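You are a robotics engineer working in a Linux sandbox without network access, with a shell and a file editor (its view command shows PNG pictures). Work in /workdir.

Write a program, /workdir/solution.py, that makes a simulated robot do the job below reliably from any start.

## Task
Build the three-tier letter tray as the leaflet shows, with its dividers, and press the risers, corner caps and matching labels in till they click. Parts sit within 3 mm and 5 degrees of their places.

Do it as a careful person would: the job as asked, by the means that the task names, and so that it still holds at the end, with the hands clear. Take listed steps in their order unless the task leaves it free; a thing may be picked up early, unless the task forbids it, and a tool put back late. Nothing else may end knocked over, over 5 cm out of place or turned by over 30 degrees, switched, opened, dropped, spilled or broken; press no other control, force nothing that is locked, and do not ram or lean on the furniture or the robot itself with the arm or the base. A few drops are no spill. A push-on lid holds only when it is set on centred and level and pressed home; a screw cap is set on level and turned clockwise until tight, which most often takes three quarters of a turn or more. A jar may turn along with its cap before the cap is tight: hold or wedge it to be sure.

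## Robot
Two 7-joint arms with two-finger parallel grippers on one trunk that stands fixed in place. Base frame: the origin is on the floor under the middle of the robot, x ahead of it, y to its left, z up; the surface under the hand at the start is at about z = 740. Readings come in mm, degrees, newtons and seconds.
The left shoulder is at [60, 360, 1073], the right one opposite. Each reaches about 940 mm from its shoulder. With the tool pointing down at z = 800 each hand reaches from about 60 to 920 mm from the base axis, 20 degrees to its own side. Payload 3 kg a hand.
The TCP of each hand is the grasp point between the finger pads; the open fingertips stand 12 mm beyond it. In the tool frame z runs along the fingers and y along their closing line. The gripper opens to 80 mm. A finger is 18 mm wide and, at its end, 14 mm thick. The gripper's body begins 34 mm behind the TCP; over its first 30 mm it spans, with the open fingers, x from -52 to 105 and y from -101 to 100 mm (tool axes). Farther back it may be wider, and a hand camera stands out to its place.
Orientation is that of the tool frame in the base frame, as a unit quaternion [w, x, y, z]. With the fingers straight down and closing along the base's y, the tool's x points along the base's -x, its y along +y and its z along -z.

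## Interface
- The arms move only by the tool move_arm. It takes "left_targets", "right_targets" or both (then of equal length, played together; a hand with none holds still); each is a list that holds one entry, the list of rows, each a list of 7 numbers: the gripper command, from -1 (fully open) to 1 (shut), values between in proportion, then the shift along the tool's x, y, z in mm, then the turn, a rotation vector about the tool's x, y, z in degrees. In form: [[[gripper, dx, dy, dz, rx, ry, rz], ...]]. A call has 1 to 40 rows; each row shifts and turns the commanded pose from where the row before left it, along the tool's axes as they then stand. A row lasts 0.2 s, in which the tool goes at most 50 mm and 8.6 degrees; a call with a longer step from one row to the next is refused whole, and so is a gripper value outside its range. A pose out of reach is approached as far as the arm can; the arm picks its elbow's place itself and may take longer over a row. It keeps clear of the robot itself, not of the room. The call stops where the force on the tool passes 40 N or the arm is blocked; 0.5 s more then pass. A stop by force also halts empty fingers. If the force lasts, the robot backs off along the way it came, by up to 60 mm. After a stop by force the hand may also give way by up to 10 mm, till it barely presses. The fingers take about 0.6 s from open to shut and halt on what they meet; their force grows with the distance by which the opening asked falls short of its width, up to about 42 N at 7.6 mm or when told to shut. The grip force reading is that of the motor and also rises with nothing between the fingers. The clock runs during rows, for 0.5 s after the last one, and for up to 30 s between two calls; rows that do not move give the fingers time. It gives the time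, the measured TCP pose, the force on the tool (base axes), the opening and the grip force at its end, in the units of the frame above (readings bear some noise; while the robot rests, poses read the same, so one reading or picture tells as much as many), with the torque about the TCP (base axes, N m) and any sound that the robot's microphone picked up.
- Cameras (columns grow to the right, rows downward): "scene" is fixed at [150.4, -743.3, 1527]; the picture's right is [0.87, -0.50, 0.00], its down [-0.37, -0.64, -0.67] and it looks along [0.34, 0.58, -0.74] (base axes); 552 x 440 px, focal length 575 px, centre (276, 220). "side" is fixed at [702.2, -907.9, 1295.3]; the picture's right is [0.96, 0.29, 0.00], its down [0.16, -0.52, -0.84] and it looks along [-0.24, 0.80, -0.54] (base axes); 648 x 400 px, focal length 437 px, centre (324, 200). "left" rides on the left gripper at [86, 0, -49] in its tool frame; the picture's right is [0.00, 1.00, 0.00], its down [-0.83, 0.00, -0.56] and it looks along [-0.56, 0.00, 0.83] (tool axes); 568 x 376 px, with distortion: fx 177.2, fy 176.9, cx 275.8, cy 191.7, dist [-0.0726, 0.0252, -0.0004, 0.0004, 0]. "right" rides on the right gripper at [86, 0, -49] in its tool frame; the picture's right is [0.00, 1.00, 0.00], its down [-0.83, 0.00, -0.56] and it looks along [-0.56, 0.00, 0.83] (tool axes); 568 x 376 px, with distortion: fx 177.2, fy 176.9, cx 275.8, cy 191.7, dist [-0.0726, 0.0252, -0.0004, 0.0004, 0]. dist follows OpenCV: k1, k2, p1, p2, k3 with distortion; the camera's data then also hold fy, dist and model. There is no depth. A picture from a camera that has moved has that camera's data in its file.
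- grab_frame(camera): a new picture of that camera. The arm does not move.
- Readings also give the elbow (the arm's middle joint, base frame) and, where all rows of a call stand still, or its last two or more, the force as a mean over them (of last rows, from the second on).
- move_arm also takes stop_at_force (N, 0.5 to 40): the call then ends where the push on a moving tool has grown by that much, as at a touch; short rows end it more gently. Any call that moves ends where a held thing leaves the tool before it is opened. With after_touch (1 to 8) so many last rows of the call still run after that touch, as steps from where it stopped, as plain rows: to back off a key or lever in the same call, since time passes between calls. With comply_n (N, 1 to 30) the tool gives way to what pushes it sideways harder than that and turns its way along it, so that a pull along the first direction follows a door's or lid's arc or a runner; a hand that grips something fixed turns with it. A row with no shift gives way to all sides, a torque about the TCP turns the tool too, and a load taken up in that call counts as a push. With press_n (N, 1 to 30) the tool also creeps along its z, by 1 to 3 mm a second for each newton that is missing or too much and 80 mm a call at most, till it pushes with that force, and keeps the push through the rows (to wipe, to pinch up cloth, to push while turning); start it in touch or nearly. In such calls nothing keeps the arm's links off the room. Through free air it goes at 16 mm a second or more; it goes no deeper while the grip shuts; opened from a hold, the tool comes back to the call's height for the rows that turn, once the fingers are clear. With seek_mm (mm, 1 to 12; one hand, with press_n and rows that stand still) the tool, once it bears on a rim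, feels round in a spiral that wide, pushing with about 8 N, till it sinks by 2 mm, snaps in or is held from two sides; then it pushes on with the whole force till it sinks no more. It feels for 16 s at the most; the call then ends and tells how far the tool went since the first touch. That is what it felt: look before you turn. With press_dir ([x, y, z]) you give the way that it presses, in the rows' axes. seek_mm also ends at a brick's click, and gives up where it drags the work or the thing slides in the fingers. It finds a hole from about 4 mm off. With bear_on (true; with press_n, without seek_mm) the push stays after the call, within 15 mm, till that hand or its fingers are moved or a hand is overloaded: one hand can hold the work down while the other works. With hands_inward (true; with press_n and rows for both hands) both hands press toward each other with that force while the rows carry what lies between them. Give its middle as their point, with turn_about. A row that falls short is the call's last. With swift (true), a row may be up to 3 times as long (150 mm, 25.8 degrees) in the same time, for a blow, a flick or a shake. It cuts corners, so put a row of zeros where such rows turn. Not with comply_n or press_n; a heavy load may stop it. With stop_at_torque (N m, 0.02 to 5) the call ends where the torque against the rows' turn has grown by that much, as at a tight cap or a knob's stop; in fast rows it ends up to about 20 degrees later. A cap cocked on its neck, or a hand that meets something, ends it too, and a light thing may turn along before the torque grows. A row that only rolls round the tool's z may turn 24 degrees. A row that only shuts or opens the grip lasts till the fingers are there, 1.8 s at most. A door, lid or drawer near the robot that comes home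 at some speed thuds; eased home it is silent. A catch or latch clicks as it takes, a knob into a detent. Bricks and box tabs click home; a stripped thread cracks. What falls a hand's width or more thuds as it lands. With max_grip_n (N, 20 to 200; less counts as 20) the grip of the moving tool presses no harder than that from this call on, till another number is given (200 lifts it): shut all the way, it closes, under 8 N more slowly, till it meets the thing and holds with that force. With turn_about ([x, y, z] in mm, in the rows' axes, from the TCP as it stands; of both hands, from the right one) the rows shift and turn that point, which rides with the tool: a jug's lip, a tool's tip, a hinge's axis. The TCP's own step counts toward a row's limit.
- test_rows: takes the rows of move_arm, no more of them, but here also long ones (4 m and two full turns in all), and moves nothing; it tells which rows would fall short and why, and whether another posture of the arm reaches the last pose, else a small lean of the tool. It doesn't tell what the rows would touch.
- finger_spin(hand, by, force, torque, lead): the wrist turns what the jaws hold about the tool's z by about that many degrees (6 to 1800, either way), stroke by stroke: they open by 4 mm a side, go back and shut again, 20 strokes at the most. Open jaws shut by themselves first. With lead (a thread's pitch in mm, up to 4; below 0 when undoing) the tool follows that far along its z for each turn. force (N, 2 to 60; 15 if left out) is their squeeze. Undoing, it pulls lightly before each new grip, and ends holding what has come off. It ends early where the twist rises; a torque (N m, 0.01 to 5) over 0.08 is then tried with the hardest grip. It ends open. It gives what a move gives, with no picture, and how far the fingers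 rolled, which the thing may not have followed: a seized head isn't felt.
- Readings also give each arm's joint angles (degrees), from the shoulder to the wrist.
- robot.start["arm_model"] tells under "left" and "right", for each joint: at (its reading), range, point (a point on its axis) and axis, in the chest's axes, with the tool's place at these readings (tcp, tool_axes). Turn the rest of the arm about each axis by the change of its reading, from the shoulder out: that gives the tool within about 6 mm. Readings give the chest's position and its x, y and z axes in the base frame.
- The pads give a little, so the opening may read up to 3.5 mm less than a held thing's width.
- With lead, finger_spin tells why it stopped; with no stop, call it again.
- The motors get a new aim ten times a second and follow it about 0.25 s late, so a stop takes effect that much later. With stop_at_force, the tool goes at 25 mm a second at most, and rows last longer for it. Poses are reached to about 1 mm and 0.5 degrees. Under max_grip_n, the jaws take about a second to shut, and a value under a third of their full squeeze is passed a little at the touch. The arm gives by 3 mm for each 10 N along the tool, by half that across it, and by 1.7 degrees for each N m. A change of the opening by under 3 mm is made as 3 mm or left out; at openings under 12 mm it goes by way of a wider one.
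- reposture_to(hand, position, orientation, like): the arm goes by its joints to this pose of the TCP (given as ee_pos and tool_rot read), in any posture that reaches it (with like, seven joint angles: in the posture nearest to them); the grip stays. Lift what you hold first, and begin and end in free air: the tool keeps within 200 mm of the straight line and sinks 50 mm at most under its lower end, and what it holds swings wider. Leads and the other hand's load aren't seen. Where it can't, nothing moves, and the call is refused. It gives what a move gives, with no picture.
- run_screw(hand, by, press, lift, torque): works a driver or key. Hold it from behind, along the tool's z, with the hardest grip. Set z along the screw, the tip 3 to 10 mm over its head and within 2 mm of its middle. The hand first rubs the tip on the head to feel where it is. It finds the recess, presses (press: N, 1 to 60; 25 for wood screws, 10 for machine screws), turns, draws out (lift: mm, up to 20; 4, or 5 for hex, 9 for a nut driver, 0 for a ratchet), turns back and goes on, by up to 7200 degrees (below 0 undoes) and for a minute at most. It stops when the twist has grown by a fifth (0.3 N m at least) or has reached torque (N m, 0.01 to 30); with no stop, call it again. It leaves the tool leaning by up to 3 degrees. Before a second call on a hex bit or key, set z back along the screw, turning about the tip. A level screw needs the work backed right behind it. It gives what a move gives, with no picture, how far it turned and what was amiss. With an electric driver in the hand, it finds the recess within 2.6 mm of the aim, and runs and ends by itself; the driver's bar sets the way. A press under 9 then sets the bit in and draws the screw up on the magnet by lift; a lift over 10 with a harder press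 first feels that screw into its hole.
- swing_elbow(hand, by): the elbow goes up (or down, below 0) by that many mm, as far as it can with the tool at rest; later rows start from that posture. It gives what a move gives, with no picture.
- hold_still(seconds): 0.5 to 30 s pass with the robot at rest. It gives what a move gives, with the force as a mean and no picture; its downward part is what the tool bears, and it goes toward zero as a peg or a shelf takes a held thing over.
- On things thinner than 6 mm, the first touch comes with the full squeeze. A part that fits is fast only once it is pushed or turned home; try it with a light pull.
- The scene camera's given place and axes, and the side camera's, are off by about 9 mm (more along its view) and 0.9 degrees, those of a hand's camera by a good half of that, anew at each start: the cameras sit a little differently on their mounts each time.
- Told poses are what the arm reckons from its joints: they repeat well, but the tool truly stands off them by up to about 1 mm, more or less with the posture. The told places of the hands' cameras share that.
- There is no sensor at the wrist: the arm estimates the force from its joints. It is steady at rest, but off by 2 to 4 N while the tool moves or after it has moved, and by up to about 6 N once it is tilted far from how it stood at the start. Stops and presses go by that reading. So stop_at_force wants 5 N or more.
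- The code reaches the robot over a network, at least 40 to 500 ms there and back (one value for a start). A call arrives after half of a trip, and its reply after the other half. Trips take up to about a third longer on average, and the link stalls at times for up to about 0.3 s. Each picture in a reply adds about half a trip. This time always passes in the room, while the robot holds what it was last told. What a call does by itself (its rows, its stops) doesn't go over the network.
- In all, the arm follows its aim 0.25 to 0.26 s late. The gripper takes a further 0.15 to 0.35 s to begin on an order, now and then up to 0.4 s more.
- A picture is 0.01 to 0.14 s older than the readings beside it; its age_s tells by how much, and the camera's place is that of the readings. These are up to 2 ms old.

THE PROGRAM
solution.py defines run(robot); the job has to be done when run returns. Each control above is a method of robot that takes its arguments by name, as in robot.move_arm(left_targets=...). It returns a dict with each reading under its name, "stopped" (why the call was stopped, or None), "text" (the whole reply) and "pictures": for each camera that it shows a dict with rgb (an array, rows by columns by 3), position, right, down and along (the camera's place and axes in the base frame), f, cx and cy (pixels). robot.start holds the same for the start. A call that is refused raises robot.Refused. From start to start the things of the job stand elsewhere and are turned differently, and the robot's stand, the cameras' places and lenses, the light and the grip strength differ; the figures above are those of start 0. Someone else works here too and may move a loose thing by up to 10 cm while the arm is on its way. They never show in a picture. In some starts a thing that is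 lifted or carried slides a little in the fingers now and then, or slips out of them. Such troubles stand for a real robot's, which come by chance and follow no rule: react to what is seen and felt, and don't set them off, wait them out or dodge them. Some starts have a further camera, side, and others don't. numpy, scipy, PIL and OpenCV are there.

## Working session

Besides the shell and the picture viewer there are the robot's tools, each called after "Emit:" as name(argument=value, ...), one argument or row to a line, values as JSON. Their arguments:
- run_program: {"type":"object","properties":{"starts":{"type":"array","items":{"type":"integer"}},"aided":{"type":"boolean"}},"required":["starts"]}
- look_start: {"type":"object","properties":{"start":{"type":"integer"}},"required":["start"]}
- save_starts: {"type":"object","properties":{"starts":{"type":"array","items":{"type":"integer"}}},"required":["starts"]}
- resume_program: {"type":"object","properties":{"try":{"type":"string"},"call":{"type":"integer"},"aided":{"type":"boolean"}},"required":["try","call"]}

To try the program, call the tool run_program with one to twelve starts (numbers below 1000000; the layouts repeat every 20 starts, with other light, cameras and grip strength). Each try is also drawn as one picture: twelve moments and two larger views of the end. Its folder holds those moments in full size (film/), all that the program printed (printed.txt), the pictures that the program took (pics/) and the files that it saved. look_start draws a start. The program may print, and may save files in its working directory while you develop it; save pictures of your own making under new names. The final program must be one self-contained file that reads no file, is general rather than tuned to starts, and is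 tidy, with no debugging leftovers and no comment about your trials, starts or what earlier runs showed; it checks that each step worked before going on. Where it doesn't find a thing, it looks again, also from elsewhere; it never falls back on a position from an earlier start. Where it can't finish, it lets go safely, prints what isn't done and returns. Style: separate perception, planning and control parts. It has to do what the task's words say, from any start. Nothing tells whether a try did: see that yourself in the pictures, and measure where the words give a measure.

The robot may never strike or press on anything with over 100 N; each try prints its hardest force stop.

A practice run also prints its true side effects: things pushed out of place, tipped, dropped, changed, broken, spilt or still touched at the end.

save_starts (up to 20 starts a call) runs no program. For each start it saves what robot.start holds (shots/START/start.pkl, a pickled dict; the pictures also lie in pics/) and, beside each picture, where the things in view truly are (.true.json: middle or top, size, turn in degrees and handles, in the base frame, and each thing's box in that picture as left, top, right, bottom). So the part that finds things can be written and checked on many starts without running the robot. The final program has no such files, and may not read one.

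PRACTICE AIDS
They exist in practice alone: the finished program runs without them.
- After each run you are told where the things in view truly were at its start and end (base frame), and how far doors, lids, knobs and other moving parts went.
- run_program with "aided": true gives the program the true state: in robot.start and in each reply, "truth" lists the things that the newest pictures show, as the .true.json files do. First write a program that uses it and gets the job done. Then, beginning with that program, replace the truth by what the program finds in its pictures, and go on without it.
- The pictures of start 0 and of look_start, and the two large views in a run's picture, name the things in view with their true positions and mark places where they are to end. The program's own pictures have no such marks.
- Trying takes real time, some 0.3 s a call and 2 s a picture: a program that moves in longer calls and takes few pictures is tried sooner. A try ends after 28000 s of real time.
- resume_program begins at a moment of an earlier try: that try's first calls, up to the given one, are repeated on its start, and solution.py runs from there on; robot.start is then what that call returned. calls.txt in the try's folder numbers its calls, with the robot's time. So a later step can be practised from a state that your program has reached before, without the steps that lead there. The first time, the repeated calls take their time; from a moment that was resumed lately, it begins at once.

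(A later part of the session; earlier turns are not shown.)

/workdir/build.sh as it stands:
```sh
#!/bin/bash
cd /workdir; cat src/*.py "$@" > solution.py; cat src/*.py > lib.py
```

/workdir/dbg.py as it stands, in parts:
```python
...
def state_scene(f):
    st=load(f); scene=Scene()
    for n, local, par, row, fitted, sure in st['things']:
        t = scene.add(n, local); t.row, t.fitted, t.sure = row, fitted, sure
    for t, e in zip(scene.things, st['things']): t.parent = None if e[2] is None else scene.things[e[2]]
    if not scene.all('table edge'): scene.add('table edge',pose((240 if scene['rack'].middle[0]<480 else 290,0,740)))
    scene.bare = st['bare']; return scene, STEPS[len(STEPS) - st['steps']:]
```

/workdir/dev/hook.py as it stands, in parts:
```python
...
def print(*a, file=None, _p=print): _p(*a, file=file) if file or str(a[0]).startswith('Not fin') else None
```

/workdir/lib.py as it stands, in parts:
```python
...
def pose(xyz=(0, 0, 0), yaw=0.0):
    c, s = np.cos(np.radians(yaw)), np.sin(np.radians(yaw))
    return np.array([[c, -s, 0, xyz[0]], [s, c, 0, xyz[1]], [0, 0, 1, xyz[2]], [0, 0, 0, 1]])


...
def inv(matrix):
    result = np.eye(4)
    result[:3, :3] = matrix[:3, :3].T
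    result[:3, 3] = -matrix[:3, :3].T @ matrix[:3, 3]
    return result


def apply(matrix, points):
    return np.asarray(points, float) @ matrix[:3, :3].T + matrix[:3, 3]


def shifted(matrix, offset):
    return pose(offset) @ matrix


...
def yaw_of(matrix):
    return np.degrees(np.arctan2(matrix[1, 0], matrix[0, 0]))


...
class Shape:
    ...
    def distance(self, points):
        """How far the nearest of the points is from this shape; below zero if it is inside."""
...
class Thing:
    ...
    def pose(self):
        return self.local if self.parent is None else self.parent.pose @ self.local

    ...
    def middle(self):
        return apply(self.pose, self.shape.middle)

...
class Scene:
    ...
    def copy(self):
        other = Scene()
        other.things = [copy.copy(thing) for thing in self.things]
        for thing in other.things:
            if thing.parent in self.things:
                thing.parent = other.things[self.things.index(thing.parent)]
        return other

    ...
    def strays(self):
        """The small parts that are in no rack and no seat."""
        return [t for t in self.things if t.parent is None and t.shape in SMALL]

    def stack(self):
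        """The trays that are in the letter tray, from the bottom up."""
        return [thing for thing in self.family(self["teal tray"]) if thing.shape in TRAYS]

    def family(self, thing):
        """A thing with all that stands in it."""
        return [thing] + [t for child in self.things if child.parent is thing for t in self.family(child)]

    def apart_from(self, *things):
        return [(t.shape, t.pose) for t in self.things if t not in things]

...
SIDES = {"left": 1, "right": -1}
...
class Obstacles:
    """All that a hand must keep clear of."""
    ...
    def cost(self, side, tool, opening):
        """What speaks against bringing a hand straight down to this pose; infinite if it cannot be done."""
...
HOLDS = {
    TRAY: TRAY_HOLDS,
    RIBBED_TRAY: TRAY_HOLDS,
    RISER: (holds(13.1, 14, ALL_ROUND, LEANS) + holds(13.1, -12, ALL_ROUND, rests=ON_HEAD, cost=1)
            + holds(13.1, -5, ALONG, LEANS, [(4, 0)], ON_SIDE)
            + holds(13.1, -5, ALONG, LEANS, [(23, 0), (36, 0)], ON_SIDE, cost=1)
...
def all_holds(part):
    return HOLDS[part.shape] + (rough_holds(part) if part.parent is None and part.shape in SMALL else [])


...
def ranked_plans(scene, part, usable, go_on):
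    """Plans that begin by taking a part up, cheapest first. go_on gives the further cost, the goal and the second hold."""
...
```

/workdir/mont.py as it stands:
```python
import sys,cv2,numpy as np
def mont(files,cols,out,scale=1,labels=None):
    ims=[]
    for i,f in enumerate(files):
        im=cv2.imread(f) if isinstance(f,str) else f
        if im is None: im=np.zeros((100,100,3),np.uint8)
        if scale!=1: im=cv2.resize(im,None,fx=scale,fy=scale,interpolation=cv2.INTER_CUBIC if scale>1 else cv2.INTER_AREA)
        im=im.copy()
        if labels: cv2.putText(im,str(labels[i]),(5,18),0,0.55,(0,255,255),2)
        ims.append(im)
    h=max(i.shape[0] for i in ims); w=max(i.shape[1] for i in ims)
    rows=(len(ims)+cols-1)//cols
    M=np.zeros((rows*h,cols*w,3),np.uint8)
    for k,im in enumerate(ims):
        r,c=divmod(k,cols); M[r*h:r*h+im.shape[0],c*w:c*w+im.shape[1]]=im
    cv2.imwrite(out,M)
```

```bash
cd /workdir && cat src/30_scene.py
```

```text
TABLE_MIDDLE, TABLE_REACH = (520.0, 0.0), (250.0, 600.0)
STANDING = (5, 5, 0.05, 0.1, 0.1, 2)        # how far the guess for a thing that rests at a known height may be off
INVENTORY = {"teal tray": (TRAY, 1), "orange tray": (TRAY, 1), "cream tray": (RIBBED_TRAY, 1), "rack": (RACK, 2),
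             "teal label": (LABEL, 1), "orange label": (LABEL, 1), "cream label": (LABEL, 1), "riser": (RISER, 8),
             "cap": (CAP, 4), "divider": (DIVIDER, 2), "leaflet": (LEAFLET, 1), "table edge": (TABLE_EDGE, 1)}
SMALL = (RISER, CAP, LABEL, DIVIDER)


class Scene:
    """What is known of the things on the table."""

    def __init__(self):
        self.things = []
        self.bare = []              # spots on the table where nothing unknown lies

    def add(self, name, local, parent=None):
        self.things.append(Thing(name, INVENTORY[name][0], local, parent))
        return self.things[-1]

    def all(self, name):
        return [thing for thing in self.things if thing.name.endswith(name)]

    def __getitem__(self, name):
        return self.all(name)[0]

    def copy(self):
        other = Scene()
        other.things = [copy.copy(thing) for thing in self.things]
        for thing in other.things:
            if thing.parent in self.things:
                thing.parent = other.things[self.things.index(thing.parent)]
        return other

    def missing(self):
        return [name for name, (_, count) in INVENTORY.items() for _ in range(count - len(self.all(name)))]

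    def spare(self, name):
        return [thing for thing in self.all(name) if not thing.fitted]

    def strays(self):
        """The small parts that are in no rack and no seat."""
        return [t for t in self.things if t.parent is None and t.shape in SMALL]

    def stack(self):
        """The trays that are in the letter tray, from the bottom up."""
        return [thing for thing in self.family(self["teal tray"]) if thing.shape in TRAYS]

    def family(self, thing):
        """A thing with all that stands in it."""
        return [thing] + [t for child in self.things if child.parent is thing for t in self.family(child)]

    def apart_from(self, *things):
        return [(t.shape, t.pose) for t in self.things if t not in things]

    def over_table(self, point):
        return apply(inv(self["table edge"].pose), point)[0] > 0

    def floor_under(self, point, falling=None):
        """The height at which something that falls at this point comes to rest."""
        floors = [TABLE_Z]
        for thing in self.all("tray") + self.all("rack"):
            box = thing.shape.boxes[0]
            if thing is not falling and (np.abs(apply(inv(thing.pose), (*point[:2], TABLE_Z))[:2]) < box[:2, 1]).all():
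                floors.append(thing.pose[2, 3] + box[2, 1])
        return max(floors)


def best_views(views, shape, where, count):
    """The views that show most of a shape from closest by."""
    points = apply(where, shape.skin[::1 + len(shape.skin) // 40])
    merits = [view.sees(points).mean() ** 2 / norm(view.camera[:3, 3] - points.mean(0)) for view in views]
    return [views[i] for i in np.argsort(merits)[::-1][:count] if merits[i] > 0]


def colour_at(views, points):
    return np.median(np.vstack([view.colours(points) for view in views]), axis=0)


def warmth(rgb):
    """How much redder than blue a colour is, on a log scale that brightness does not change."""
    return np.log((np.maximum(rgb[..., 0], 0) + 8) / (np.maximum(rgb[..., 2], 0) + 8))


def colour_name(rgb):
    return "teal" if rgb[0] < 0.75 * rgb[1] else "orange" if warmth(rgb) > 0.8 else "cream"


def search_table(shape, z, turn, views, count):
    """Fits of a shape that stands anywhere on the table, each with its views, best first and no two alike."""
    guess = pose((*TABLE_MIDDLE, z))
    top = shape.edges.only(shape.edges.point[:, 2] > -1)
    found = []
    for place in sweep([(level_edges(top.moved(guess), 150), views)], guess, TABLE_REACH, turn, 5.0, count):
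        near = best_views(views, shape, place, 3)
        if near:
            found.append((locate([(shape, SELF)], place, near, 10, 4, (5, 5, 1.5, 0.15, 0.15, 2)), near))
    found.sort(key=lambda entry: -entry[0].merit)
    return [(fit, near) for i, (fit, near) in enumerate(found)
            if fit.score > 0.5 and all(norm(fit.pose[:2, 3] - f.pose[:2, 3]) > 170 for f, _ in found[:i])]


def find_trays(scene, views):
    for fit, near in search_table(TRAY, TABLE_Z, 180, views, 10):
        floor = apply(fit.pose, [(x, y, TRAY_FLOOR) for x in (-40, 0, 40) for y in (-60, 0, 60)])
        colour = colour_name(colour_at(near, floor))
        if not scene.all(colour + " tray"):
            scene.add(colour + " tray", levelled(fit.pose, TABLE_Z + TEAL_FEET * (colour == "teal")))


def find_racks(scene, views):
    for fit, near in search_table(RACK, TABLE_Z + RACK_SIZE[2], 90, views, 8):
        place = levelled(fit.pose, TABLE_Z + RACK_SIZE[2])
        known = scene.all("tray") + scene.all("rack")
        if len(scene.all("rack")) < 2 and all(norm(t.pose[:2, 3] - place[:2, 3]) > 120 for t in known):
            scene.add("rack", place)


def agreement(views, group, others=()):
    """The share of a group's visible edges that the views confirm."""
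    matches = [match_group(view, group, others, 2) for view in views]
    return sum(m.agreeing for m in matches) / max(sum(m.share.sum() for m in matches), 5.0)


def stands_at(scene, shape, where, views, least=0.42):
    """Whether the views show a part of this shape in just this place. Seen edge on, an empty slot looks like a plate."""
    eyes = apply(inv(where), [view.camera[:3, 3] for view in views])
    oblique = [view for view, eye in zip(views, eyes) if shape in (RISER, CAP) or abs(eye[1]) > 0.15 * norm(eye)]
    return any(Fit([(shape, SELF)], where, [view], (1.5, 1.5, 1, 0.5, 0.5, 0.5), FINE,
                   [(t.shape, t.pose) for t in scene.all("rack") + scene.all("tray")]).merit > least
               for view in best_views(oblique or views, shape, where, 2))


def rack_seats(row):
    """What a rack with its holes in this row has seats for, and where."""
    return ([(RISER if x < 50 else CAP, pose((x, row, 0))) for x in RACK_HOLES]
            + [(DIVIDER, pose((RACK_DIVIDER, -row, -RACK_DEPTH)))]
            + [(LABEL, pose((x, -row, -RACK_DEPTH))) for x in RACK_LABELS])


def empty_seats(scene, rack):
    return [(shape, seat) for shape, seat in rack_seats(rack.row)
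            if all(norm(t.local[:3, 3] - seat[:3, 3]) > 10 for t in scene.family(rack)[1:])]


def find_rack_contents(scene, rack, views):
    """Tell which way round a rack stands, and which of its seats hold a riser, a divider or a label."""
    near = best_views(views, RACK, rack.pose, 4)
    if len(scene.family(rack)) == 1:
        ways = itertools.product((rack.pose, rack.pose @ pose(yaw=180)), (-RACK_ROW, RACK_ROW))
        rack.pose, rack.row = max(ways, key=lambda way: agreement(
            near, [(shape, way[0] @ seat) for shape, seat in rack_seats(way[1]) if shape is not CAP], [(RACK, way[0])]))
    for shape, seat in empty_seats(scene, rack):
        where = rack.pose @ seat
        if shape is LABEL and stands_at(scene, shape, where, near):
            scene.add(label_name(where, best_views(near, shape, where, 2)), seat, rack)
        elif shape in (RISER, DIVIDER) and stands_at(scene, shape, where, near):
            scene.add("riser" if shape is RISER else "divider", seat, rack)


def find_leaflet(scene, views):
    middle = np.mean([rack.pose[:2, 3] for rack in scene.all("rack")], axis=0)
    guess = pose((middle[0] + 260, middle[1], TABLE_Z)) @ twist([0, 0, 0, 0, LEAFLET_LEAN, 0])
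    near = best_views(views, LEAFLET, guess, 6)
    low = LEAFLET.edges.point[:, 2] < 2
    sides = LEAFLET.edges.only(np.flatnonzero(~low)[::3])
    fits = [Fit([(LEAFLET, SELF)], place @ pose(shift), near, (10, 10, 1, 0.1, 1, 2), COARSE)
            for place in sweep([(LEAFLET.edges.only(low).moved(guess), near)], guess, (110, 240), 35, 4.0, 6)
            for shift in best_shifts([(view, sides.moved(place), place) for view in near], (0, 200, 0), 3.0, 2)]
    best = max(fits, key=lambda fit: fit.merit)
    if best.score > 0.6:
        scene.add("leaflet", best.pose)


def find_table_edge(scene, views):
    guess = pose((260, 0, TABLE_Z))
    edges = level_edges(TABLE_EDGE.edges.moved(guess), 100)
    scene.add("table edge", sweep([(edges, [view]) for view in views], guess, (80, 1), 3, 3.0, 1)[0])


def masked_mean(values, mask, radii, cell):
    """The mean of the unmasked values in a ring about each cell, and the share of the ring that is unmasked."""
    reach = int(radii[1] / cell)
    distance = cell * np.hypot(*np.mgrid[-reach:reach + 1, -reach:reach + 1])
    ring = ((distance >= radii[0]) & (distance <= radii[1])).astype(np.float32)
    share, total = (cv2.filter2D(a.astype(np.float32), -1, ring / ring.sum()) for a in (mask, values * mask))
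    return total / np.maximum(share, 1e-3), share


def brown_spots(scene, views, middle, reach, count, cell=2.0):
    """Places that the views show as a small spot of warmer colour than what is around it, clearest first."""
    blockers = [(t.shape, t.pose, 2.0) for t in scene.things if t.shape not in (RACK, RISER, CAP)]
    xs, ys = (np.arange(m - r, m + r + 1, cell) for m, r in zip(middle, np.broadcast_to(reach, 2)))
    grid = np.stack(np.meshgrid(xs, ys, middle[2:], indexing="ij"), -1)[:, :, 0]
    total, weight = np.zeros(grid.shape[:2]), np.full(grid.shape[:2], 0.02)
    for view in views:
        eye = view.camera[:3, 3]
        distance = norm(grid - eye)
        seen = distance < 480
        behind = grid + (grid - eye) * 10 / (eye[2] - grid[..., 2:])
        seen[seen] = view.sees(behind[seen], blockers, hand_margin=3)
        warm = np.minimum(warmth(view.sample(view.project(grid))), 1.2)
        inner, inner_share = masked_mean(warm, seen, (0, 6.5), cell)
        outer, outer_share = masked_mean(warm, seen, (14, 20), cell)
        trust = (inner_share > 0.7) * (outer_share > 0.3) * (250 / distance) ** 4
        total += trust * (inner - outer)
        weight += trust
    contrast = total / weight
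    peaks = highest_peaks(contrast * (contrast == maximum_filter(contrast, int(16 / cell))), count)
    return [grid[tuple(peak)] for peak in peaks if contrast[tuple(peak)] > 0.35 and scene.over_table(grid[tuple(peak)])
            and all(norm(cap.middle - grid[tuple(peak)]) > 18 for cap in scene.all("cap"))]


def refit(scene, thing, views, reach=8.0, support=0):
    """Whether a thing, with all that stands in it, is near its known pose. If so, that pose is brought up to date."""
    family, frame = scene.family(thing), pose(thing.pose[:3, 3])
    members = [(t.shape, inv(frame) @ t.pose) for t in family]
    if thing.shape is RACK:
        members += [(HOLE, inv(frame) @ thing.pose @ seat) for shape, seat in empty_seats(scene, thing)
                    if shape in (RISER, CAP)]
    fit = locate(members, frame, views, reach, 3.0, STANDING, scene.apart_from(*family))
    found = fit.score > 0.5 and fit.support > support
    if found:
        thing.root.pose = levelled(fit.pose, frame[2, 3]) @ inv(frame) @ thing.root.pose
    return found


def find_moved(scene, thing, views):
    """Whether a tray or a rack is found within a hand's length of its known pose."""
    root, start = thing.root, thing.root.pose
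    on_root = inv(start) @ thing.pose
    edges = level_edges(thing.shape.edges.moved(thing.pose), 150)
    for place in sweep([(edges, views)], thing.pose, 130, 90 if thing.shape in TRAYS else 45, 4.0, 6):
        root.pose = place @ inv(on_root)
        if refit(scene, thing, views, support=150):
            return True
    root.pose = start
    return False


def calibrate_on(scene, views):
    """Refine a camera's mount from the trays and racks that several of its views show."""
    things = scene.all("tray") + scene.all("rack")
    heights = [thing.pose[2, 3] for thing in things]
    sightings = [(thing, [view for view in views if norm(view.camera[:3, 3] - thing.pose[:3, 3]) < 450
                          and view.sees(apply(thing.pose, thing.shape.skin[::20])).mean() > 0.6]) for thing in things]
    mount, score = calibrate(views, [sighting for sighting in sightings if len(sighting[1]) > 1])
    for thing, z in zip(things, heights):
        thing.pose = levelled(thing.pose, z)
    return mount, score


def between_pads(shape, held):
    local = apply(held, shape.skin)
    return ((np.abs(local[:, :2]) < (PAD_X + 2, 30)).all(1) & (local[:, 2] < PAD_TIP)).any()


def fit_in_hand(part, guess, view, others, play):
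    """Fit a held part near a guess, which may be off by play: mm across and along the sight, and degrees."""
    x, _, z = apply(inv(view.tool) @ guess, part.shape.middle) - view.mount[:3, 3]
    frame = view.tool @ pitched(np.degrees(np.arctan2(x, z)))
    frame[:3, 3] = part.parent.pose[:3, 3]
    fit = Fit([(part.shape, inv(frame) @ guess)], frame, [view], play, FINE, others)
    return fit, fit.pose @ inv(frame) @ guess


def at_likely_distance(part, where, view):
    """One view hardly tells how far off a small part is: it has stayed near where it was, or has slid straight down."""
    if part.shape not in (RISER, CAP, LABEL):
        return where
    pinched = (inv(part.local) @ PINCH)[:3, 3]
    moved = apply(where, pinched) - apply(part.pose, pinched)
    sight = apply(where, part.shape.middle) - view.camera[:3, 3]
    weights = np.array([1, 1, 0.05 if norm(np.cross(moved, sight)) > 1.5 * norm(sight) else 1])
    return shifted(where, -sight * (moved @ (weights * sight)) / (sight @ (weights * sight)))


def refit_held(scene, part, view):
    """Whether a part shows in the fingers, and where. The pads leave it free to slide down and to turn between them."""
    others = scene.apart_from(part)
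    aside, sag = 0.5 if part.shape is LABEL else 0.2, 3.0 if part.shape in TRAYS else 0.5
    best, where = fit_in_hand(part, part.pose, view, others, (
        1, aside, 1 if part.shape is DIVIDER else 2, sag, 0.3 if part.shape in (CAP, LABEL) else 1.5, 0.2))
    to_beat = 1.15 * best.merit
    plumb = view.tool @ pitched(np.degrees(np.arctan2(-view.tool[2, 0], -view.tool[2, 2])))
    for turn in (0, -6, 6, -12, 12, -20, 20, -30, 30, -42, 42, -55, 55):
        if best.score > (0.8 if abs(turn) < 30 else 0.55):
            break
        slid = shifted(view.tool, 18 * plumb[:3, 2]) @ PINCH @ pitched(turn) @ inv(PINCH) @ part.local
        edges = visible_edges(view, [(part.shape, slid)], ())
        edges = edges.only(slice(None, None, 1 + len(edges.point) // 80))
        for shift in best_shifts([(view, edges, plumb)], (3, 0, 22), 1.0, 2 if turn else 4):
            guess = shifted(slid, plumb[:3, :3] @ shift)
            if between_pads(part.shape, inv(view.tool) @ guess):
                fit, found = fit_in_hand(part, guess, view, others, (1, aside, 1, sag, 2 if turn else 0.5, 0.3))
                merit = fit.merit * (0.9 - abs(turn) / 250 if turn else 1)
                if merit > to_beat:
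                    best, where, to_beat = fit, found, merit
    if best.score > 0.5:
        part.pose = at_likely_distance(part, where, view)
    return best.score > 0.5


class BrownPatch:
    """The part of a picture round a cap, split into what is brown and what is not."""

    ZOOM, HALF = 3, 36
    HULLS = [np.vstack([Edges.ring((0, 0, z), r - 0.2, step=r / 4).point for z, r in profile])
             for profile in (CAP.profile[1:4], CAP.profile[4:-1])]

    def __init__(self, view, near, others):
        self.view, self.corner = view, view.project(near) - self.HALF
        steps = np.arange(2 * self.HALF * self.ZOOM) / self.ZOOM
        pixels = self.corner + np.stack(np.meshgrid(steps, steps), -1)
        colours = cv2.GaussianBlur(view.sample(pixels), (0, 0), 1.5)
        coarse = pixels[1::self.ZOOM, 1::self.ZOOM]
        at_cap, beyond = (view.on_level(coarse.reshape(-1, 2), z) for z in (near[2], near[2] - 12))
        open_to_view = (view.sees(at_cap, [(s, p, 0.5) for s, p in others]) & (norm(at_cap - near) < 24)
                        & view.sees(beyond, [(s, p, 1.5) for s, p in others if s not in (RACK, RISER, LEAFLET)]))
        self.valid = np.kron(open_to_view.reshape(coarse.shape[:2]), np.ones((self.ZOOM, self.ZOOM), bool))
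        warm = warmth(colours)
        plain, brown = np.percentile(warm[self.valid], (35, 95)) if self.valid.any() else (0, 0)
        self.brown = self.valid & (warm > plain + max(0.25, 0.6 * (brown - plain)))

    def overlap(self, where):
        """How many cells are both brown and covered by a cap at this pose, and how many are either."""
        drawn = np.zeros(self.brown.shape, np.uint8)
        for hull in self.HULLS:
            pixels = (self.view.project(apply(where, hull)) - self.corner) * self.ZOOM
            cv2.fillConvexPoly(drawn, cv2.convexHull(np.rint(16 * pixels).astype(np.int32)), 1, shift=4)
        drawn = (drawn > 0) & self.valid
        return np.count_nonzero(drawn & self.brown), np.count_nonzero(drawn | self.brown)


def fit_cap(scene, cap, views):
    """How well the views show a stray cap near its known place, by its colour and its edges, and how it rests.

    If it is sure how the cap rests, it can only have rolled, and most likely it has not.
    """
    near, others = np.r_[cap.middle[:2], scene.floor_under(cap.middle) + 10], scene.apart_from(cap)
    patches = [BrownPatch(view, near, others) for view in views]
    seen = [p.view.on_level(p.corner + np.argwhere(p.brown)[:, ::-1] / p.ZOOM, near[2]) for p in patches]
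    middle = np.median(np.vstack(seen + [near[None]]), axis=0)[:2]

    def placed(values, rest):
        return shifted(pose(yaw=6 * values[2]) @ rest, (*values[:2], 0))

    def misfit(values, rest):
        both, either = np.sum([patch.overlap(placed(values, rest)) for patch in patches], axis=0)
        return 1 - both / max(either, 500)

    def refined(start, rest):
        rolls = 10 < tilt_of(rest) < 170
        found = minimize(misfit, start, (rest,), "Nelder-Mead", options=dict(
            initial_simplex=start + np.r_[np.zeros((1, 3)), 2 * np.eye(3)], xatol=0.1, fatol=0.002))
        where = placed(found.x * (1, 1, rolls), rest)
        frame = pose(apply(where, CAP.middle))
        fit = Fit([(CAP, inv(frame) @ where)], frame, views, (1, 1, 0.1, 0.1, 0.1, 8 if rolls else 0.1), FINE, others)
        return (1 - found.fun + fit.score) / 2, fit.pose @ inv(frame) @ where

    results = []
    if cap.sure:
        merit, where = refined(np.r_[cap.middle[:2], 0], shifted(cap.pose, (*-cap.middle[:2], 0)))
        results.append((merit + 0.1, where))
    for tilt in CAP_RESTS:
        if not cap.sure or abs(tilt - tilt_of(cap.pose)) < 10:
            rest = resting(CAP, pitched(tilt), (-3 * np.sin(np.radians(tilt)), 0), scene.floor_under(middle))
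            starts = [np.r_[middle, turn / 6] for turn in (range(0, 360, 20) if tilt % 180 else [0])]
            results += [refined(start, rest) for start in sorted(starts, key=lambda values: misfit(values, rest))[:5]]
    return best_of(results)


def find_caps(scene, views):
    """Add the caps that are not known yet: those in the racks' holes, and strays that want a closer look."""
    for spot in brown_spots(scene, views, (*TABLE_MIDDLE, TABLE_Z + 19), (280, 560), 6)[:4 - len(scene.all("cap"))]:
        holes = [(seat, rack) for rack in scene.all("rack") for shape, seat in empty_seats(scene, rack)
                 if shape is CAP and norm((rack.pose @ seat)[:2, 3] - spot[:2]) < 7]
        scene.add("cap", *(holes[0] if holes else [pose((*spot[:2], TABLE_Z + CAP_PIN))])).sure = bool(holes)


def blind_to_known(scene, views, *but):
    """The views with all that is known left out of them, down to the empty holes and slots of the racks."""
    seats = [(HOLE, rack.pose @ seat) if shape in (RISER, CAP) else (shape, rack.pose @ at_height(seat, -shape.high[2]))
             for rack in scene.all("rack") for shape, seat in empty_seats(scene, rack)]
    return [view.without(scene.apart_from(*but) + seats) for view in views]


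def fallen_turns(shape, cell):
    """How a fallen riser, label or divider may be turned: on a face, or on an edge and against something."""
    def angles(first, last, lever):
        return np.linspace(first, last, 1 + int(np.ceil(np.radians(last - first) * lever / (1.6 * cell))))

    if shape is RISER:
        tilts, lever = [pitched(angle) for angle in angles(0, 180, 25)], 25
    else:
        lever, flat = shape.high[0], twist([0, 0, 0, 90, 0, 0])
        tilts = [twist([0, 0, 0, angle, 0, 0]) for angle in angles(0, 90, shape.middle[2])]
        tilts += [pitched(angle) @ flat for angle in angles(0, 90 if shape is LABEL else 30, lever)[1:]]
    return [pose(yaw=yaw) @ tilt for tilt in tilts for yaw in angles(0, 360, lever)[1:]]


def squared(shape, where):
    """A pose turned the shortest way till the shape would rest on a face, on an end or on its round side."""
    axis = where[:3, np.abs(where[2, :3]).argmax()]
    if shape is RISER and abs(where[2, 2]) < 0.7:
        axis = UP - where[2, 2] * where[:3, 2]
    return nudged(where, [0, 0, 0, *Rotation.align_vectors([UP], [axis * np.sign(axis[2])])[0].as_rotvec(degrees=True)])


def fit_freely(scene, part, views, guess, reaches=(4, 3, 2, 2, 1.5, 1.5)):
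    """How well the views show a fallen part near a guess, and its pose. It rests squarely or else leans on something."""
    shape, others = part.shape, scene.apart_from(part)

    def fitted(where, spread, leans):
        frame = pose(apply(where, shape.middle))
        fit = Fit([(shape, inv(frame) @ where)], frame, views, spread, reaches, others)
        where = fit.pose @ inv(frame) @ where
        whole = sum(Match(view, own_edges(view, shape, where), 1.5).share.sum() for view in views)
        gap = min(other.distance(apply(inv(place) @ where, shape.skin)) for other, place in others)
        odd = min(gap, lowest(shape, where) - TABLE_Z) < -3.5 or leans and gap > 4
        merit = (1.3 * fit.score - 0.3) * np.sqrt(fit.support / max(fit.score, 0.01) / whole)
        return merit * scene.over_table(frame[:3, 3]) * (0.6 if odd else 0.85 if leans else 1), where

    results = [fitted(guess, (4, 4, 3, 6, 6, 6), True)]
    for start in (guess, results[0][1]):
        middle, square = apply(start, shape.middle), squared(shape, start)
        floor = scene.floor_under(middle, part)
        if norm(difference(square, start)) < 15:
            merit, where = fitted(resting(shape, square, middle[:2], floor), (3, 3, 0.5, 0.1, 0.1, 5), False)
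            results.append((merit, raised(where, floor - lowest(shape, where))))
    return best_of(results)


def best_of(results):
    return max(results, key=lambda result: result[0])


def fit_fallen(scene, part, views):
    """How well close views show a stray riser, label or divider near its known place, and its pose."""
    shape, blanked = part.shape, blind_to_known(scene, views, part)
    floor, cell = scene.floor_under(part.middle), 3.0 if shape is DIVIDER else 2.0
    heights = (TABLE_Z, TABLE_Z + 14) if floor < TABLE_Z + 20 else (floor, floor + 4)
    guesses = tumble(shape, fallen_turns(shape, cell), blanked, part.middle, 30, heights, cell, 6)
    merit, where = best_of(fit_freely(scene, part, blanked, guess) for guess in guesses)
    swapped = where @ twist([0, 0, RISER_BODY if shape is RISER else shape.high[2], 0, 180, 0])
    ways = [fit_freely(scene, part, blanked, way) for way in (where, swapped)]
    if shape is LABEL:
        merit, where = max(ways, key=lambda way: way[0] * lettering(way[1], views))
        return merit * (label_name(where, views) == part.name), where
    merit, where = best_of(ways) if shape is RISER else max(ways, key=lambda way: way[1][2, 2] + way[0])
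    return merit, where @ pose(yaw=np.degrees(np.arctan2(-where[2, 1], -where[2, 0])) * (shape is RISER))


def lettering(where, views):
    """How much a label's brightness varies along the line where its lettering is if it is this way up."""
    total = 0
    for view in views:
        face = LABEL_SIZE[1] / 2 * np.sign(apply(inv(where), view.camera[:3, 3])[1])
        lines = apply(where, [[(x, face, z) for x in np.arange(-16, 16.1, 0.7)] for z in (16, 18, 20)])
        total += np.log(np.maximum(view.sample(view.project(lines)).sum(2), 1)).std(1).mean()
    return total


def label_name(where, views):
    """Which label it is, by the colour of the bare side that is uppermost."""
    _, y, z = where[2, :3]
    bare = (0, LABEL_SIZE[2] * (z > 0)) if abs(z) > abs(y) else (LABEL_SIZE[1] / 2 * np.sign(y), 5)
    return colour_name(colour_at(views, apply(where, [(x, *bare) for x in range(-20, 21, 5)]))) + " label"


def find_loose_tray(scene, tray, views):
    """Whether a tray that is not in the stack is found near its known place. It may lie aslant on other things."""
    blanked, slopes = blind_to_known(scene, views, tray), range(-40, 41, 8)
    turns = [twist([0, 0, 0, x, y, 0]) @ pose(yaw=yaw_of(tray.pose) + yaw)
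             for x, y, yaw in itertools.product(slopes, slopes, range(-42, 43, 7)) if np.hypot(x, y) < 45]
    guesses = []
    for rough in tumble(tray.shape, turns, blanked, tray.middle, 140, (TABLE_Z, TABLE_Z + 100), 8.0, 2):
        turns = [nudged(rough, [0, 0, 0, *turn]) for turn in itertools.product((-6, -3, 0, 3, 6), repeat=3)]
        guesses += tumble(tray.shape, turns, blanked, apply(rough, tray.shape.middle), 15,
                          lowest(tray.shape, rough) + np.array([-20, 20]), 3.0, 1)
    if find_moved(scene, tray, views):
        guesses.append(tray.pose)
    merit, where = best_of(fit_freely(scene, tray, blanked, guess, COARSE) for guess in guesses)
    if merit > 0.35:
        tray.pose = where
    return merit > 0.35


def sits_level(scene, tray, view):
    """Whether a tray has come down on all four of its risers."""
    fit = Fit([(tray.shape, SELF)], tray.pose, [view], (2, 2, 4, 3, 3, 1), COARSE, scene.apart_from(tray))
    corners = [(*corner, TRAY_HEIGHT) for corner in CORNERS]
    return fit.score > 0.5 and (apply(fit.pose, corners) - apply(tray.pose, corners))[:, 2].max() < 6


def likely_places(scene, part, views):
    """Poses near which the views suggest that a lost part lies, likeliest first. Most do not go far."""
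    stands = [t for t in scene.all("rack") + scene.all("tray") if scene.floor_under(t.middle) > TABLE_Z + 8]
    areas = {round(scene.floor_under(t.middle)): (t.middle[:2] if t.shape in TRAYS else TABLE_MIDDLE,
                                                  130 if t.shape in TRAYS else (250, 300)) for t in stands}
    areas[TABLE_Z + 2] = (TABLE_MIDDLE, (280, 580))
    if part.shape is CAP:
        return [pose(spot) for floor, (middle, reach) in sorted(areas.items(), reverse=True)
                for spot in brown_spots(scene, views, (*middle, floor + 15), reach, 8)
                if abs(scene.floor_under(spot) - floor) < 5]
    blanked, found = blind_to_known(scene, views, part), []
    for floor, (middle, reach) in areas.items():
        for guess in tumble(part.shape, fallen_turns(part.shape, 4.0), blanked, middle, reach, (floor, floor), 4.0, 12):
            near = best_views(blanked, part.shape, guess, 3)
            if near and abs(scene.floor_under(apply(guess, part.shape.middle)) - floor) < 15:
                found.append(fit_freely(scene, part, near, guess, FINE))
    found.sort(key=lambda result: -result[0] - 0.15 * (norm((result[1] - part.pose)[:2, 3]) < 90))
    middles = [apply(where, part.shape.middle) for _, where in found]
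    return [where for i, (_, where) in enumerate(found) if all(norm(middles[i] - m) > 35 for m in middles[:i])]


def bare_spots(scene, views):
    """Places on the table where the views show nothing but known things."""
    xs, ys = np.arange(310.0, 641, 5), np.arange(-520.0, 521, 5)
    busy = np.max([view.edge_grid(xs, ys, TABLE_Z).max(0) for view in blind_to_known(scene, views)], axis=0)
    busy = cv2.blur((busy > 128).astype(np.float32), (15, 15))
    return [np.array([xs[i], ys[j]]) for i in range(6, len(xs) - 6, 4) for j in range(6, len(ys) - 6, 4)
            if busy[i, j] < 0.15]
```

```bash
cd /workdir && cat dbg.py | head -60; cat > t53.py <<'E'
from dbg import *
import glob,time
sc,steps=state_scene(glob.glob('runs/023_start12/state0933.pkl')[0])
part=[p for p in sc.strays() if p.name=='divider'][0]
print(part.middle, [ (t.name,t.middle.round()) for t in sc.things if t.parent is None])
base, top = sc.stack()[0], sc.stack()[-1]
around, beside = Obstacles(sc.apart_from(part, *sc.family(base))), apply(part.pose, part.shape.wires)
def gap(shift): return base.shape.distance(apply(inv(shifted(base.pose, shift)), beside))
print('gap0',gap(np.zeros(3)), around.gap(base.shape,base.pose), 'yaw',yaw_of(base.pose))
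for length, yaw in itertools.product((20, 40, 65, 95, 130), range(0, 360, 45)):
    shift = (base.pose @ pose(yaw=yaw))[:3, 0] * length
    way = np.linspace(0, 1, 2 + length // 15)[1:, None] * shift
    a=min(around.gap(base.shape, shifted(base.pose, s)) for s in way); b=min(gap(s) for s in way)
    ok=None
    if a>-0.1 and b>gap(0*shift)-1:
        future=sc.copy(); future['teal tray'].pose=shifted(base.pose,shift); twin=future.things[sc.things.index(part)]
        ok=any(ranked_plans(future, twin, all_holds(part), lambda *_: (0, None, None)))
    print(length,yaw,shift.round()[:2],round(a,1),round(b,1),ok)
ob=Obstacles(sc.apart_from(top))
print([(s,round(ob.cost(s,top.pose@h.tool,h.opening),1)) for h in HOLDS[top.shape] for s in SIDES])
E
python3 t53.py
```

```text
from lib import *
import pickle
from mont import mont
np.set_printoptions(precision=2,suppress=True,linewidth=170)
def load(f): return pickle.load(open(f,'rb'))
def draw(view,matches,sc=3,crop=None):
    im=cv2.resize(np.ascontiguousarray(view.image.astype(np.uint8)[:,:,::-1]),None,fx=sc,fy=sc,interpolation=cv2.INTER_CUBIC)
    for m in matches:
        for p,o,c in zip(m.pixel,m.offset,m.contrast):
            cv2.circle(im,tuple(np.round(((p+.5)*sc-.5)*16).astype(int)),14,(0,255,0) if abs(o)<.7 and c>6 else (255,0,255),-1,cv2.LINE_AA,4)
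    if crop=='auto':
        p=np.vstack([m.pixel for m in matches]);lo=np.maximum(p.min(0)-10,0);hi=p.max(0)+10;crop=(*lo.astype(int),*hi.astype(int))
    if crop: im=im[int(crop[1]*sc):int(crop[3]*sc),int(crop[0]*sc):int(crop[2]*sc)]
    return im
def V(r): return View(r['pic'],r['open'],r['mount'],r['offset'])
def crop_at(v,p,r=30,sc=4,matches=()):
    px=v.project(np.array(p,float)).astype(int); x0,y0=np.clip(px-r,0,(568-2*r,376-2*r))
    return draw(v,matches,sc,(x0,y0,x0+2*r,y0+2*r))
def scene_of(L):
    sc=Scene()
    for n,p,par,row in L: t=sc.add(n,p); t.row=row
    for t,(n,p,par,row) in zip(sc.things,L):
        if par is not None: t.attach(sc.things[par])
    if not sc.all('table edge') and sc.all('rack'): sc.add('table edge',pose((240 if sc['rack'].middle[0]<480 else 290,0,740)))
    return sc
def state_scene(f):
    st=load(f); scene=Scene()
    for n, local, par, row, fitted, sure in st['things']:
        t = scene.add(n, local); t.row, t.fitted, t.sure = row, fitted, sure
    for t, e in zip(scene.things, st['things']): t.parent = None if e[2] is None else scene.things[e[2]]
    if not scene.all('table edge'): scene.add('table edge',pose((240 if scene['rack'].middle[0]<480 else 290,0,740)))
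    scene.bare = st['bare']; return scene, STEPS[len(STEPS) - st['steps']:]
[488.8  126.66 741.5 ] [('teal tray', array([460.,  17., 757.])), ('rack', array([453., 196., 747.])), ('rack', array([ 450., -160.,  747.])), ('leaflet', array([ 788., -110.,  863.])), ('divider', array([489., 127., 741.])), ('table edge', array([241.,   0., 737.]))]
gap0 3.04263937408359 2.0 yaw -94.85045912666936
20 0 [ -2. -20.] 2.0 12.5 False
20 45 [ 13. -15.] 2.0 12.7 False
20 90 [20. -2.] 2.0 5.8 False
20 135 [15. 13.] 2.0 -1.0 None
20 180 [ 2. 20.] 2.0 -1.0 None
20 225 [-13.  15.] 2.0 -1.0 None
20 270 [-20.   2.] 2.0 0.7 None
20 315 [-15. -13.] 2.0 8.8 False
40 0 [ -3. -40.] -7.5 15.8 None
40 45 [ 26. -31.] -3.6 15.2 None
40 90 [40. -3.] 2.0 -1.0 None
40 135 [31. 26.] 2.0 -1.0 None
40 180 [ 3. 40.] -6.7 -1.0 None
40 225 [-26.  31.] 1.2 -1.0 None
40 270 [-40.   3.] 2.0 -0.7 None
40 315 [-31. -26.] 1.1 10.9 False
65 0 [ -5. -65.] -8.1 15.4 None
65 45 [ 42. -50.] -7.5 15.0 None
65 90 [65. -5.] 2.0 -1.0 None
65 135 [50. 42.] -7.2 -1.0 None
65 180 [ 5. 65.] -7.7 -1.0 None
65 225 [-42.  50.] -7.9 -1.0 None
65 270 [-65.   5.] 2.0 -1.0 None
65 315 [-50. -42.] -7.4 10.7 None
95 0 [ -8. -95.] -8.3 16.0 None
95 45 [ 61. -73.] -8.2 15.4 None
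95 90 [95. -8.] 2.0 -1.0 None
95 135 [73. 61.] -7.2 -1.0 None
95 180 [ 8. 95.] -8.8 -1.0 None
95 225 [-61.  73.] -8.9 -1.0 None
95 270 [-95.   8.] 2.0 -1.0 None
95 315 [-73. -61.] -7.1 11.1 None
130 0 [ -11. -130.] -7.8 16.8 None
130 45 [ 84. -99.] -7.3 15.9 None
130 90 [130. -11.] -6.9 -1.0 None
130 135 [99. 84.] -7.4 -1.0 None
130 180 [ 11. 130.] -7.9 -1.0 None
130 225 [-84.  99.] -8.2 -1.0 None
130 270 [-130.   11.] 2.0 -1.0 None
130 315 [-99. -84.] -8.0 11.7 None
[('left', np.float64(0.8)), ('right', np.float64(1.6)), ('left', np.float64(3.1)), ('right', np.float64(4.0)), ('left', np.float64(1.3)), ('right', np.float64(0.6)), ('left', np.float64(3.6)), ('right', np.float64(3.1))]
```

```bash
cd /workdir && python3 top.py 023/12:933 && ls runs/023_start12 | head -5
```

```text
calls.txt
film
film.png
joints.txt
log.txt
```

View /workdir/v/a.png

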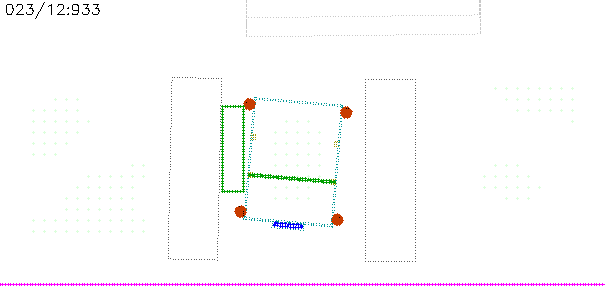

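```bash
cd /workdir && ./build.sh dev/hook.py && python3 -c "import solution" && cat lg.py | head -40
```

```text
import sys,re
# compact log: one line per pick; -q leaves out plain successes
quiet='-q' in sys.argv
def out(line):
    if line and not (quiet and '!!' not in line and 'HAND' not in line and 'SETD' not in line and line.count(' t')<3): print(line[:420])
for d in sys.argv[1:]:
    if d=='-q': continue
    print('==',d); line=''; last=None; n=0
    for l in open(d+'/log.txt'):
        c,r=re.match(r'\[(\d+)\] (.*)',l.rstrip()).groups() if l.startswith('[') else ('',l)
        r=r.strip()
        if r.startswith('PICK'):
            m=re.match(r'PICK (.*?) \[.*?\] (\w)\w+ hd (\S+) lean (\S+) w (\S+) cost (\S+) (\w*) ?cpu',r); out(line); last=None
            line=f'[{c}] {m[1]} {m[2]} l{m[4]} w{float(m[5]):.0f} {m[7][:4]}'
        elif r.startswith('touch'):
            z=re.findall(r'\[(.*?)\]',r); line+=' t%.1f'%float(z[1].split()[2])
        elif r.startswith('press'):
            m=re.match(r'press \((\d+),\) (\w+) \[(.*?)\]',r); line+=' p%s%.1f'%('*' if m[2]=='True' else ':',float(m[3].split()[2]))
        elif r.startswith('TROUBLE'):
            t=re.sub(r'the (\w+ label|riser|cap|divider) |no (\w+ label|riser|cap|divider) ',lambda m:'' if m[1] else 'no ',r[8:]).replace('could be taken from where it was','plan').replace(' ','_')
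            if t!=last and 'purpose' not in t and 'SKIP' not in t: line+=f' !![{c}]'+re.sub('_+','_',t)
            last=t
        elif r.startswith('fallen'): m=re.search(r'(\d\.\d+) \[(.*?)\]',r); line+=' F%s@%s'%(m[1],','.join(str(round(float(x))) for x in m[2].split()))
        elif r.startswith('SETDOWN'): line+=' SETDOWN'
        elif r.startswith('DONE'): line+=' OK'
    out(line)
```

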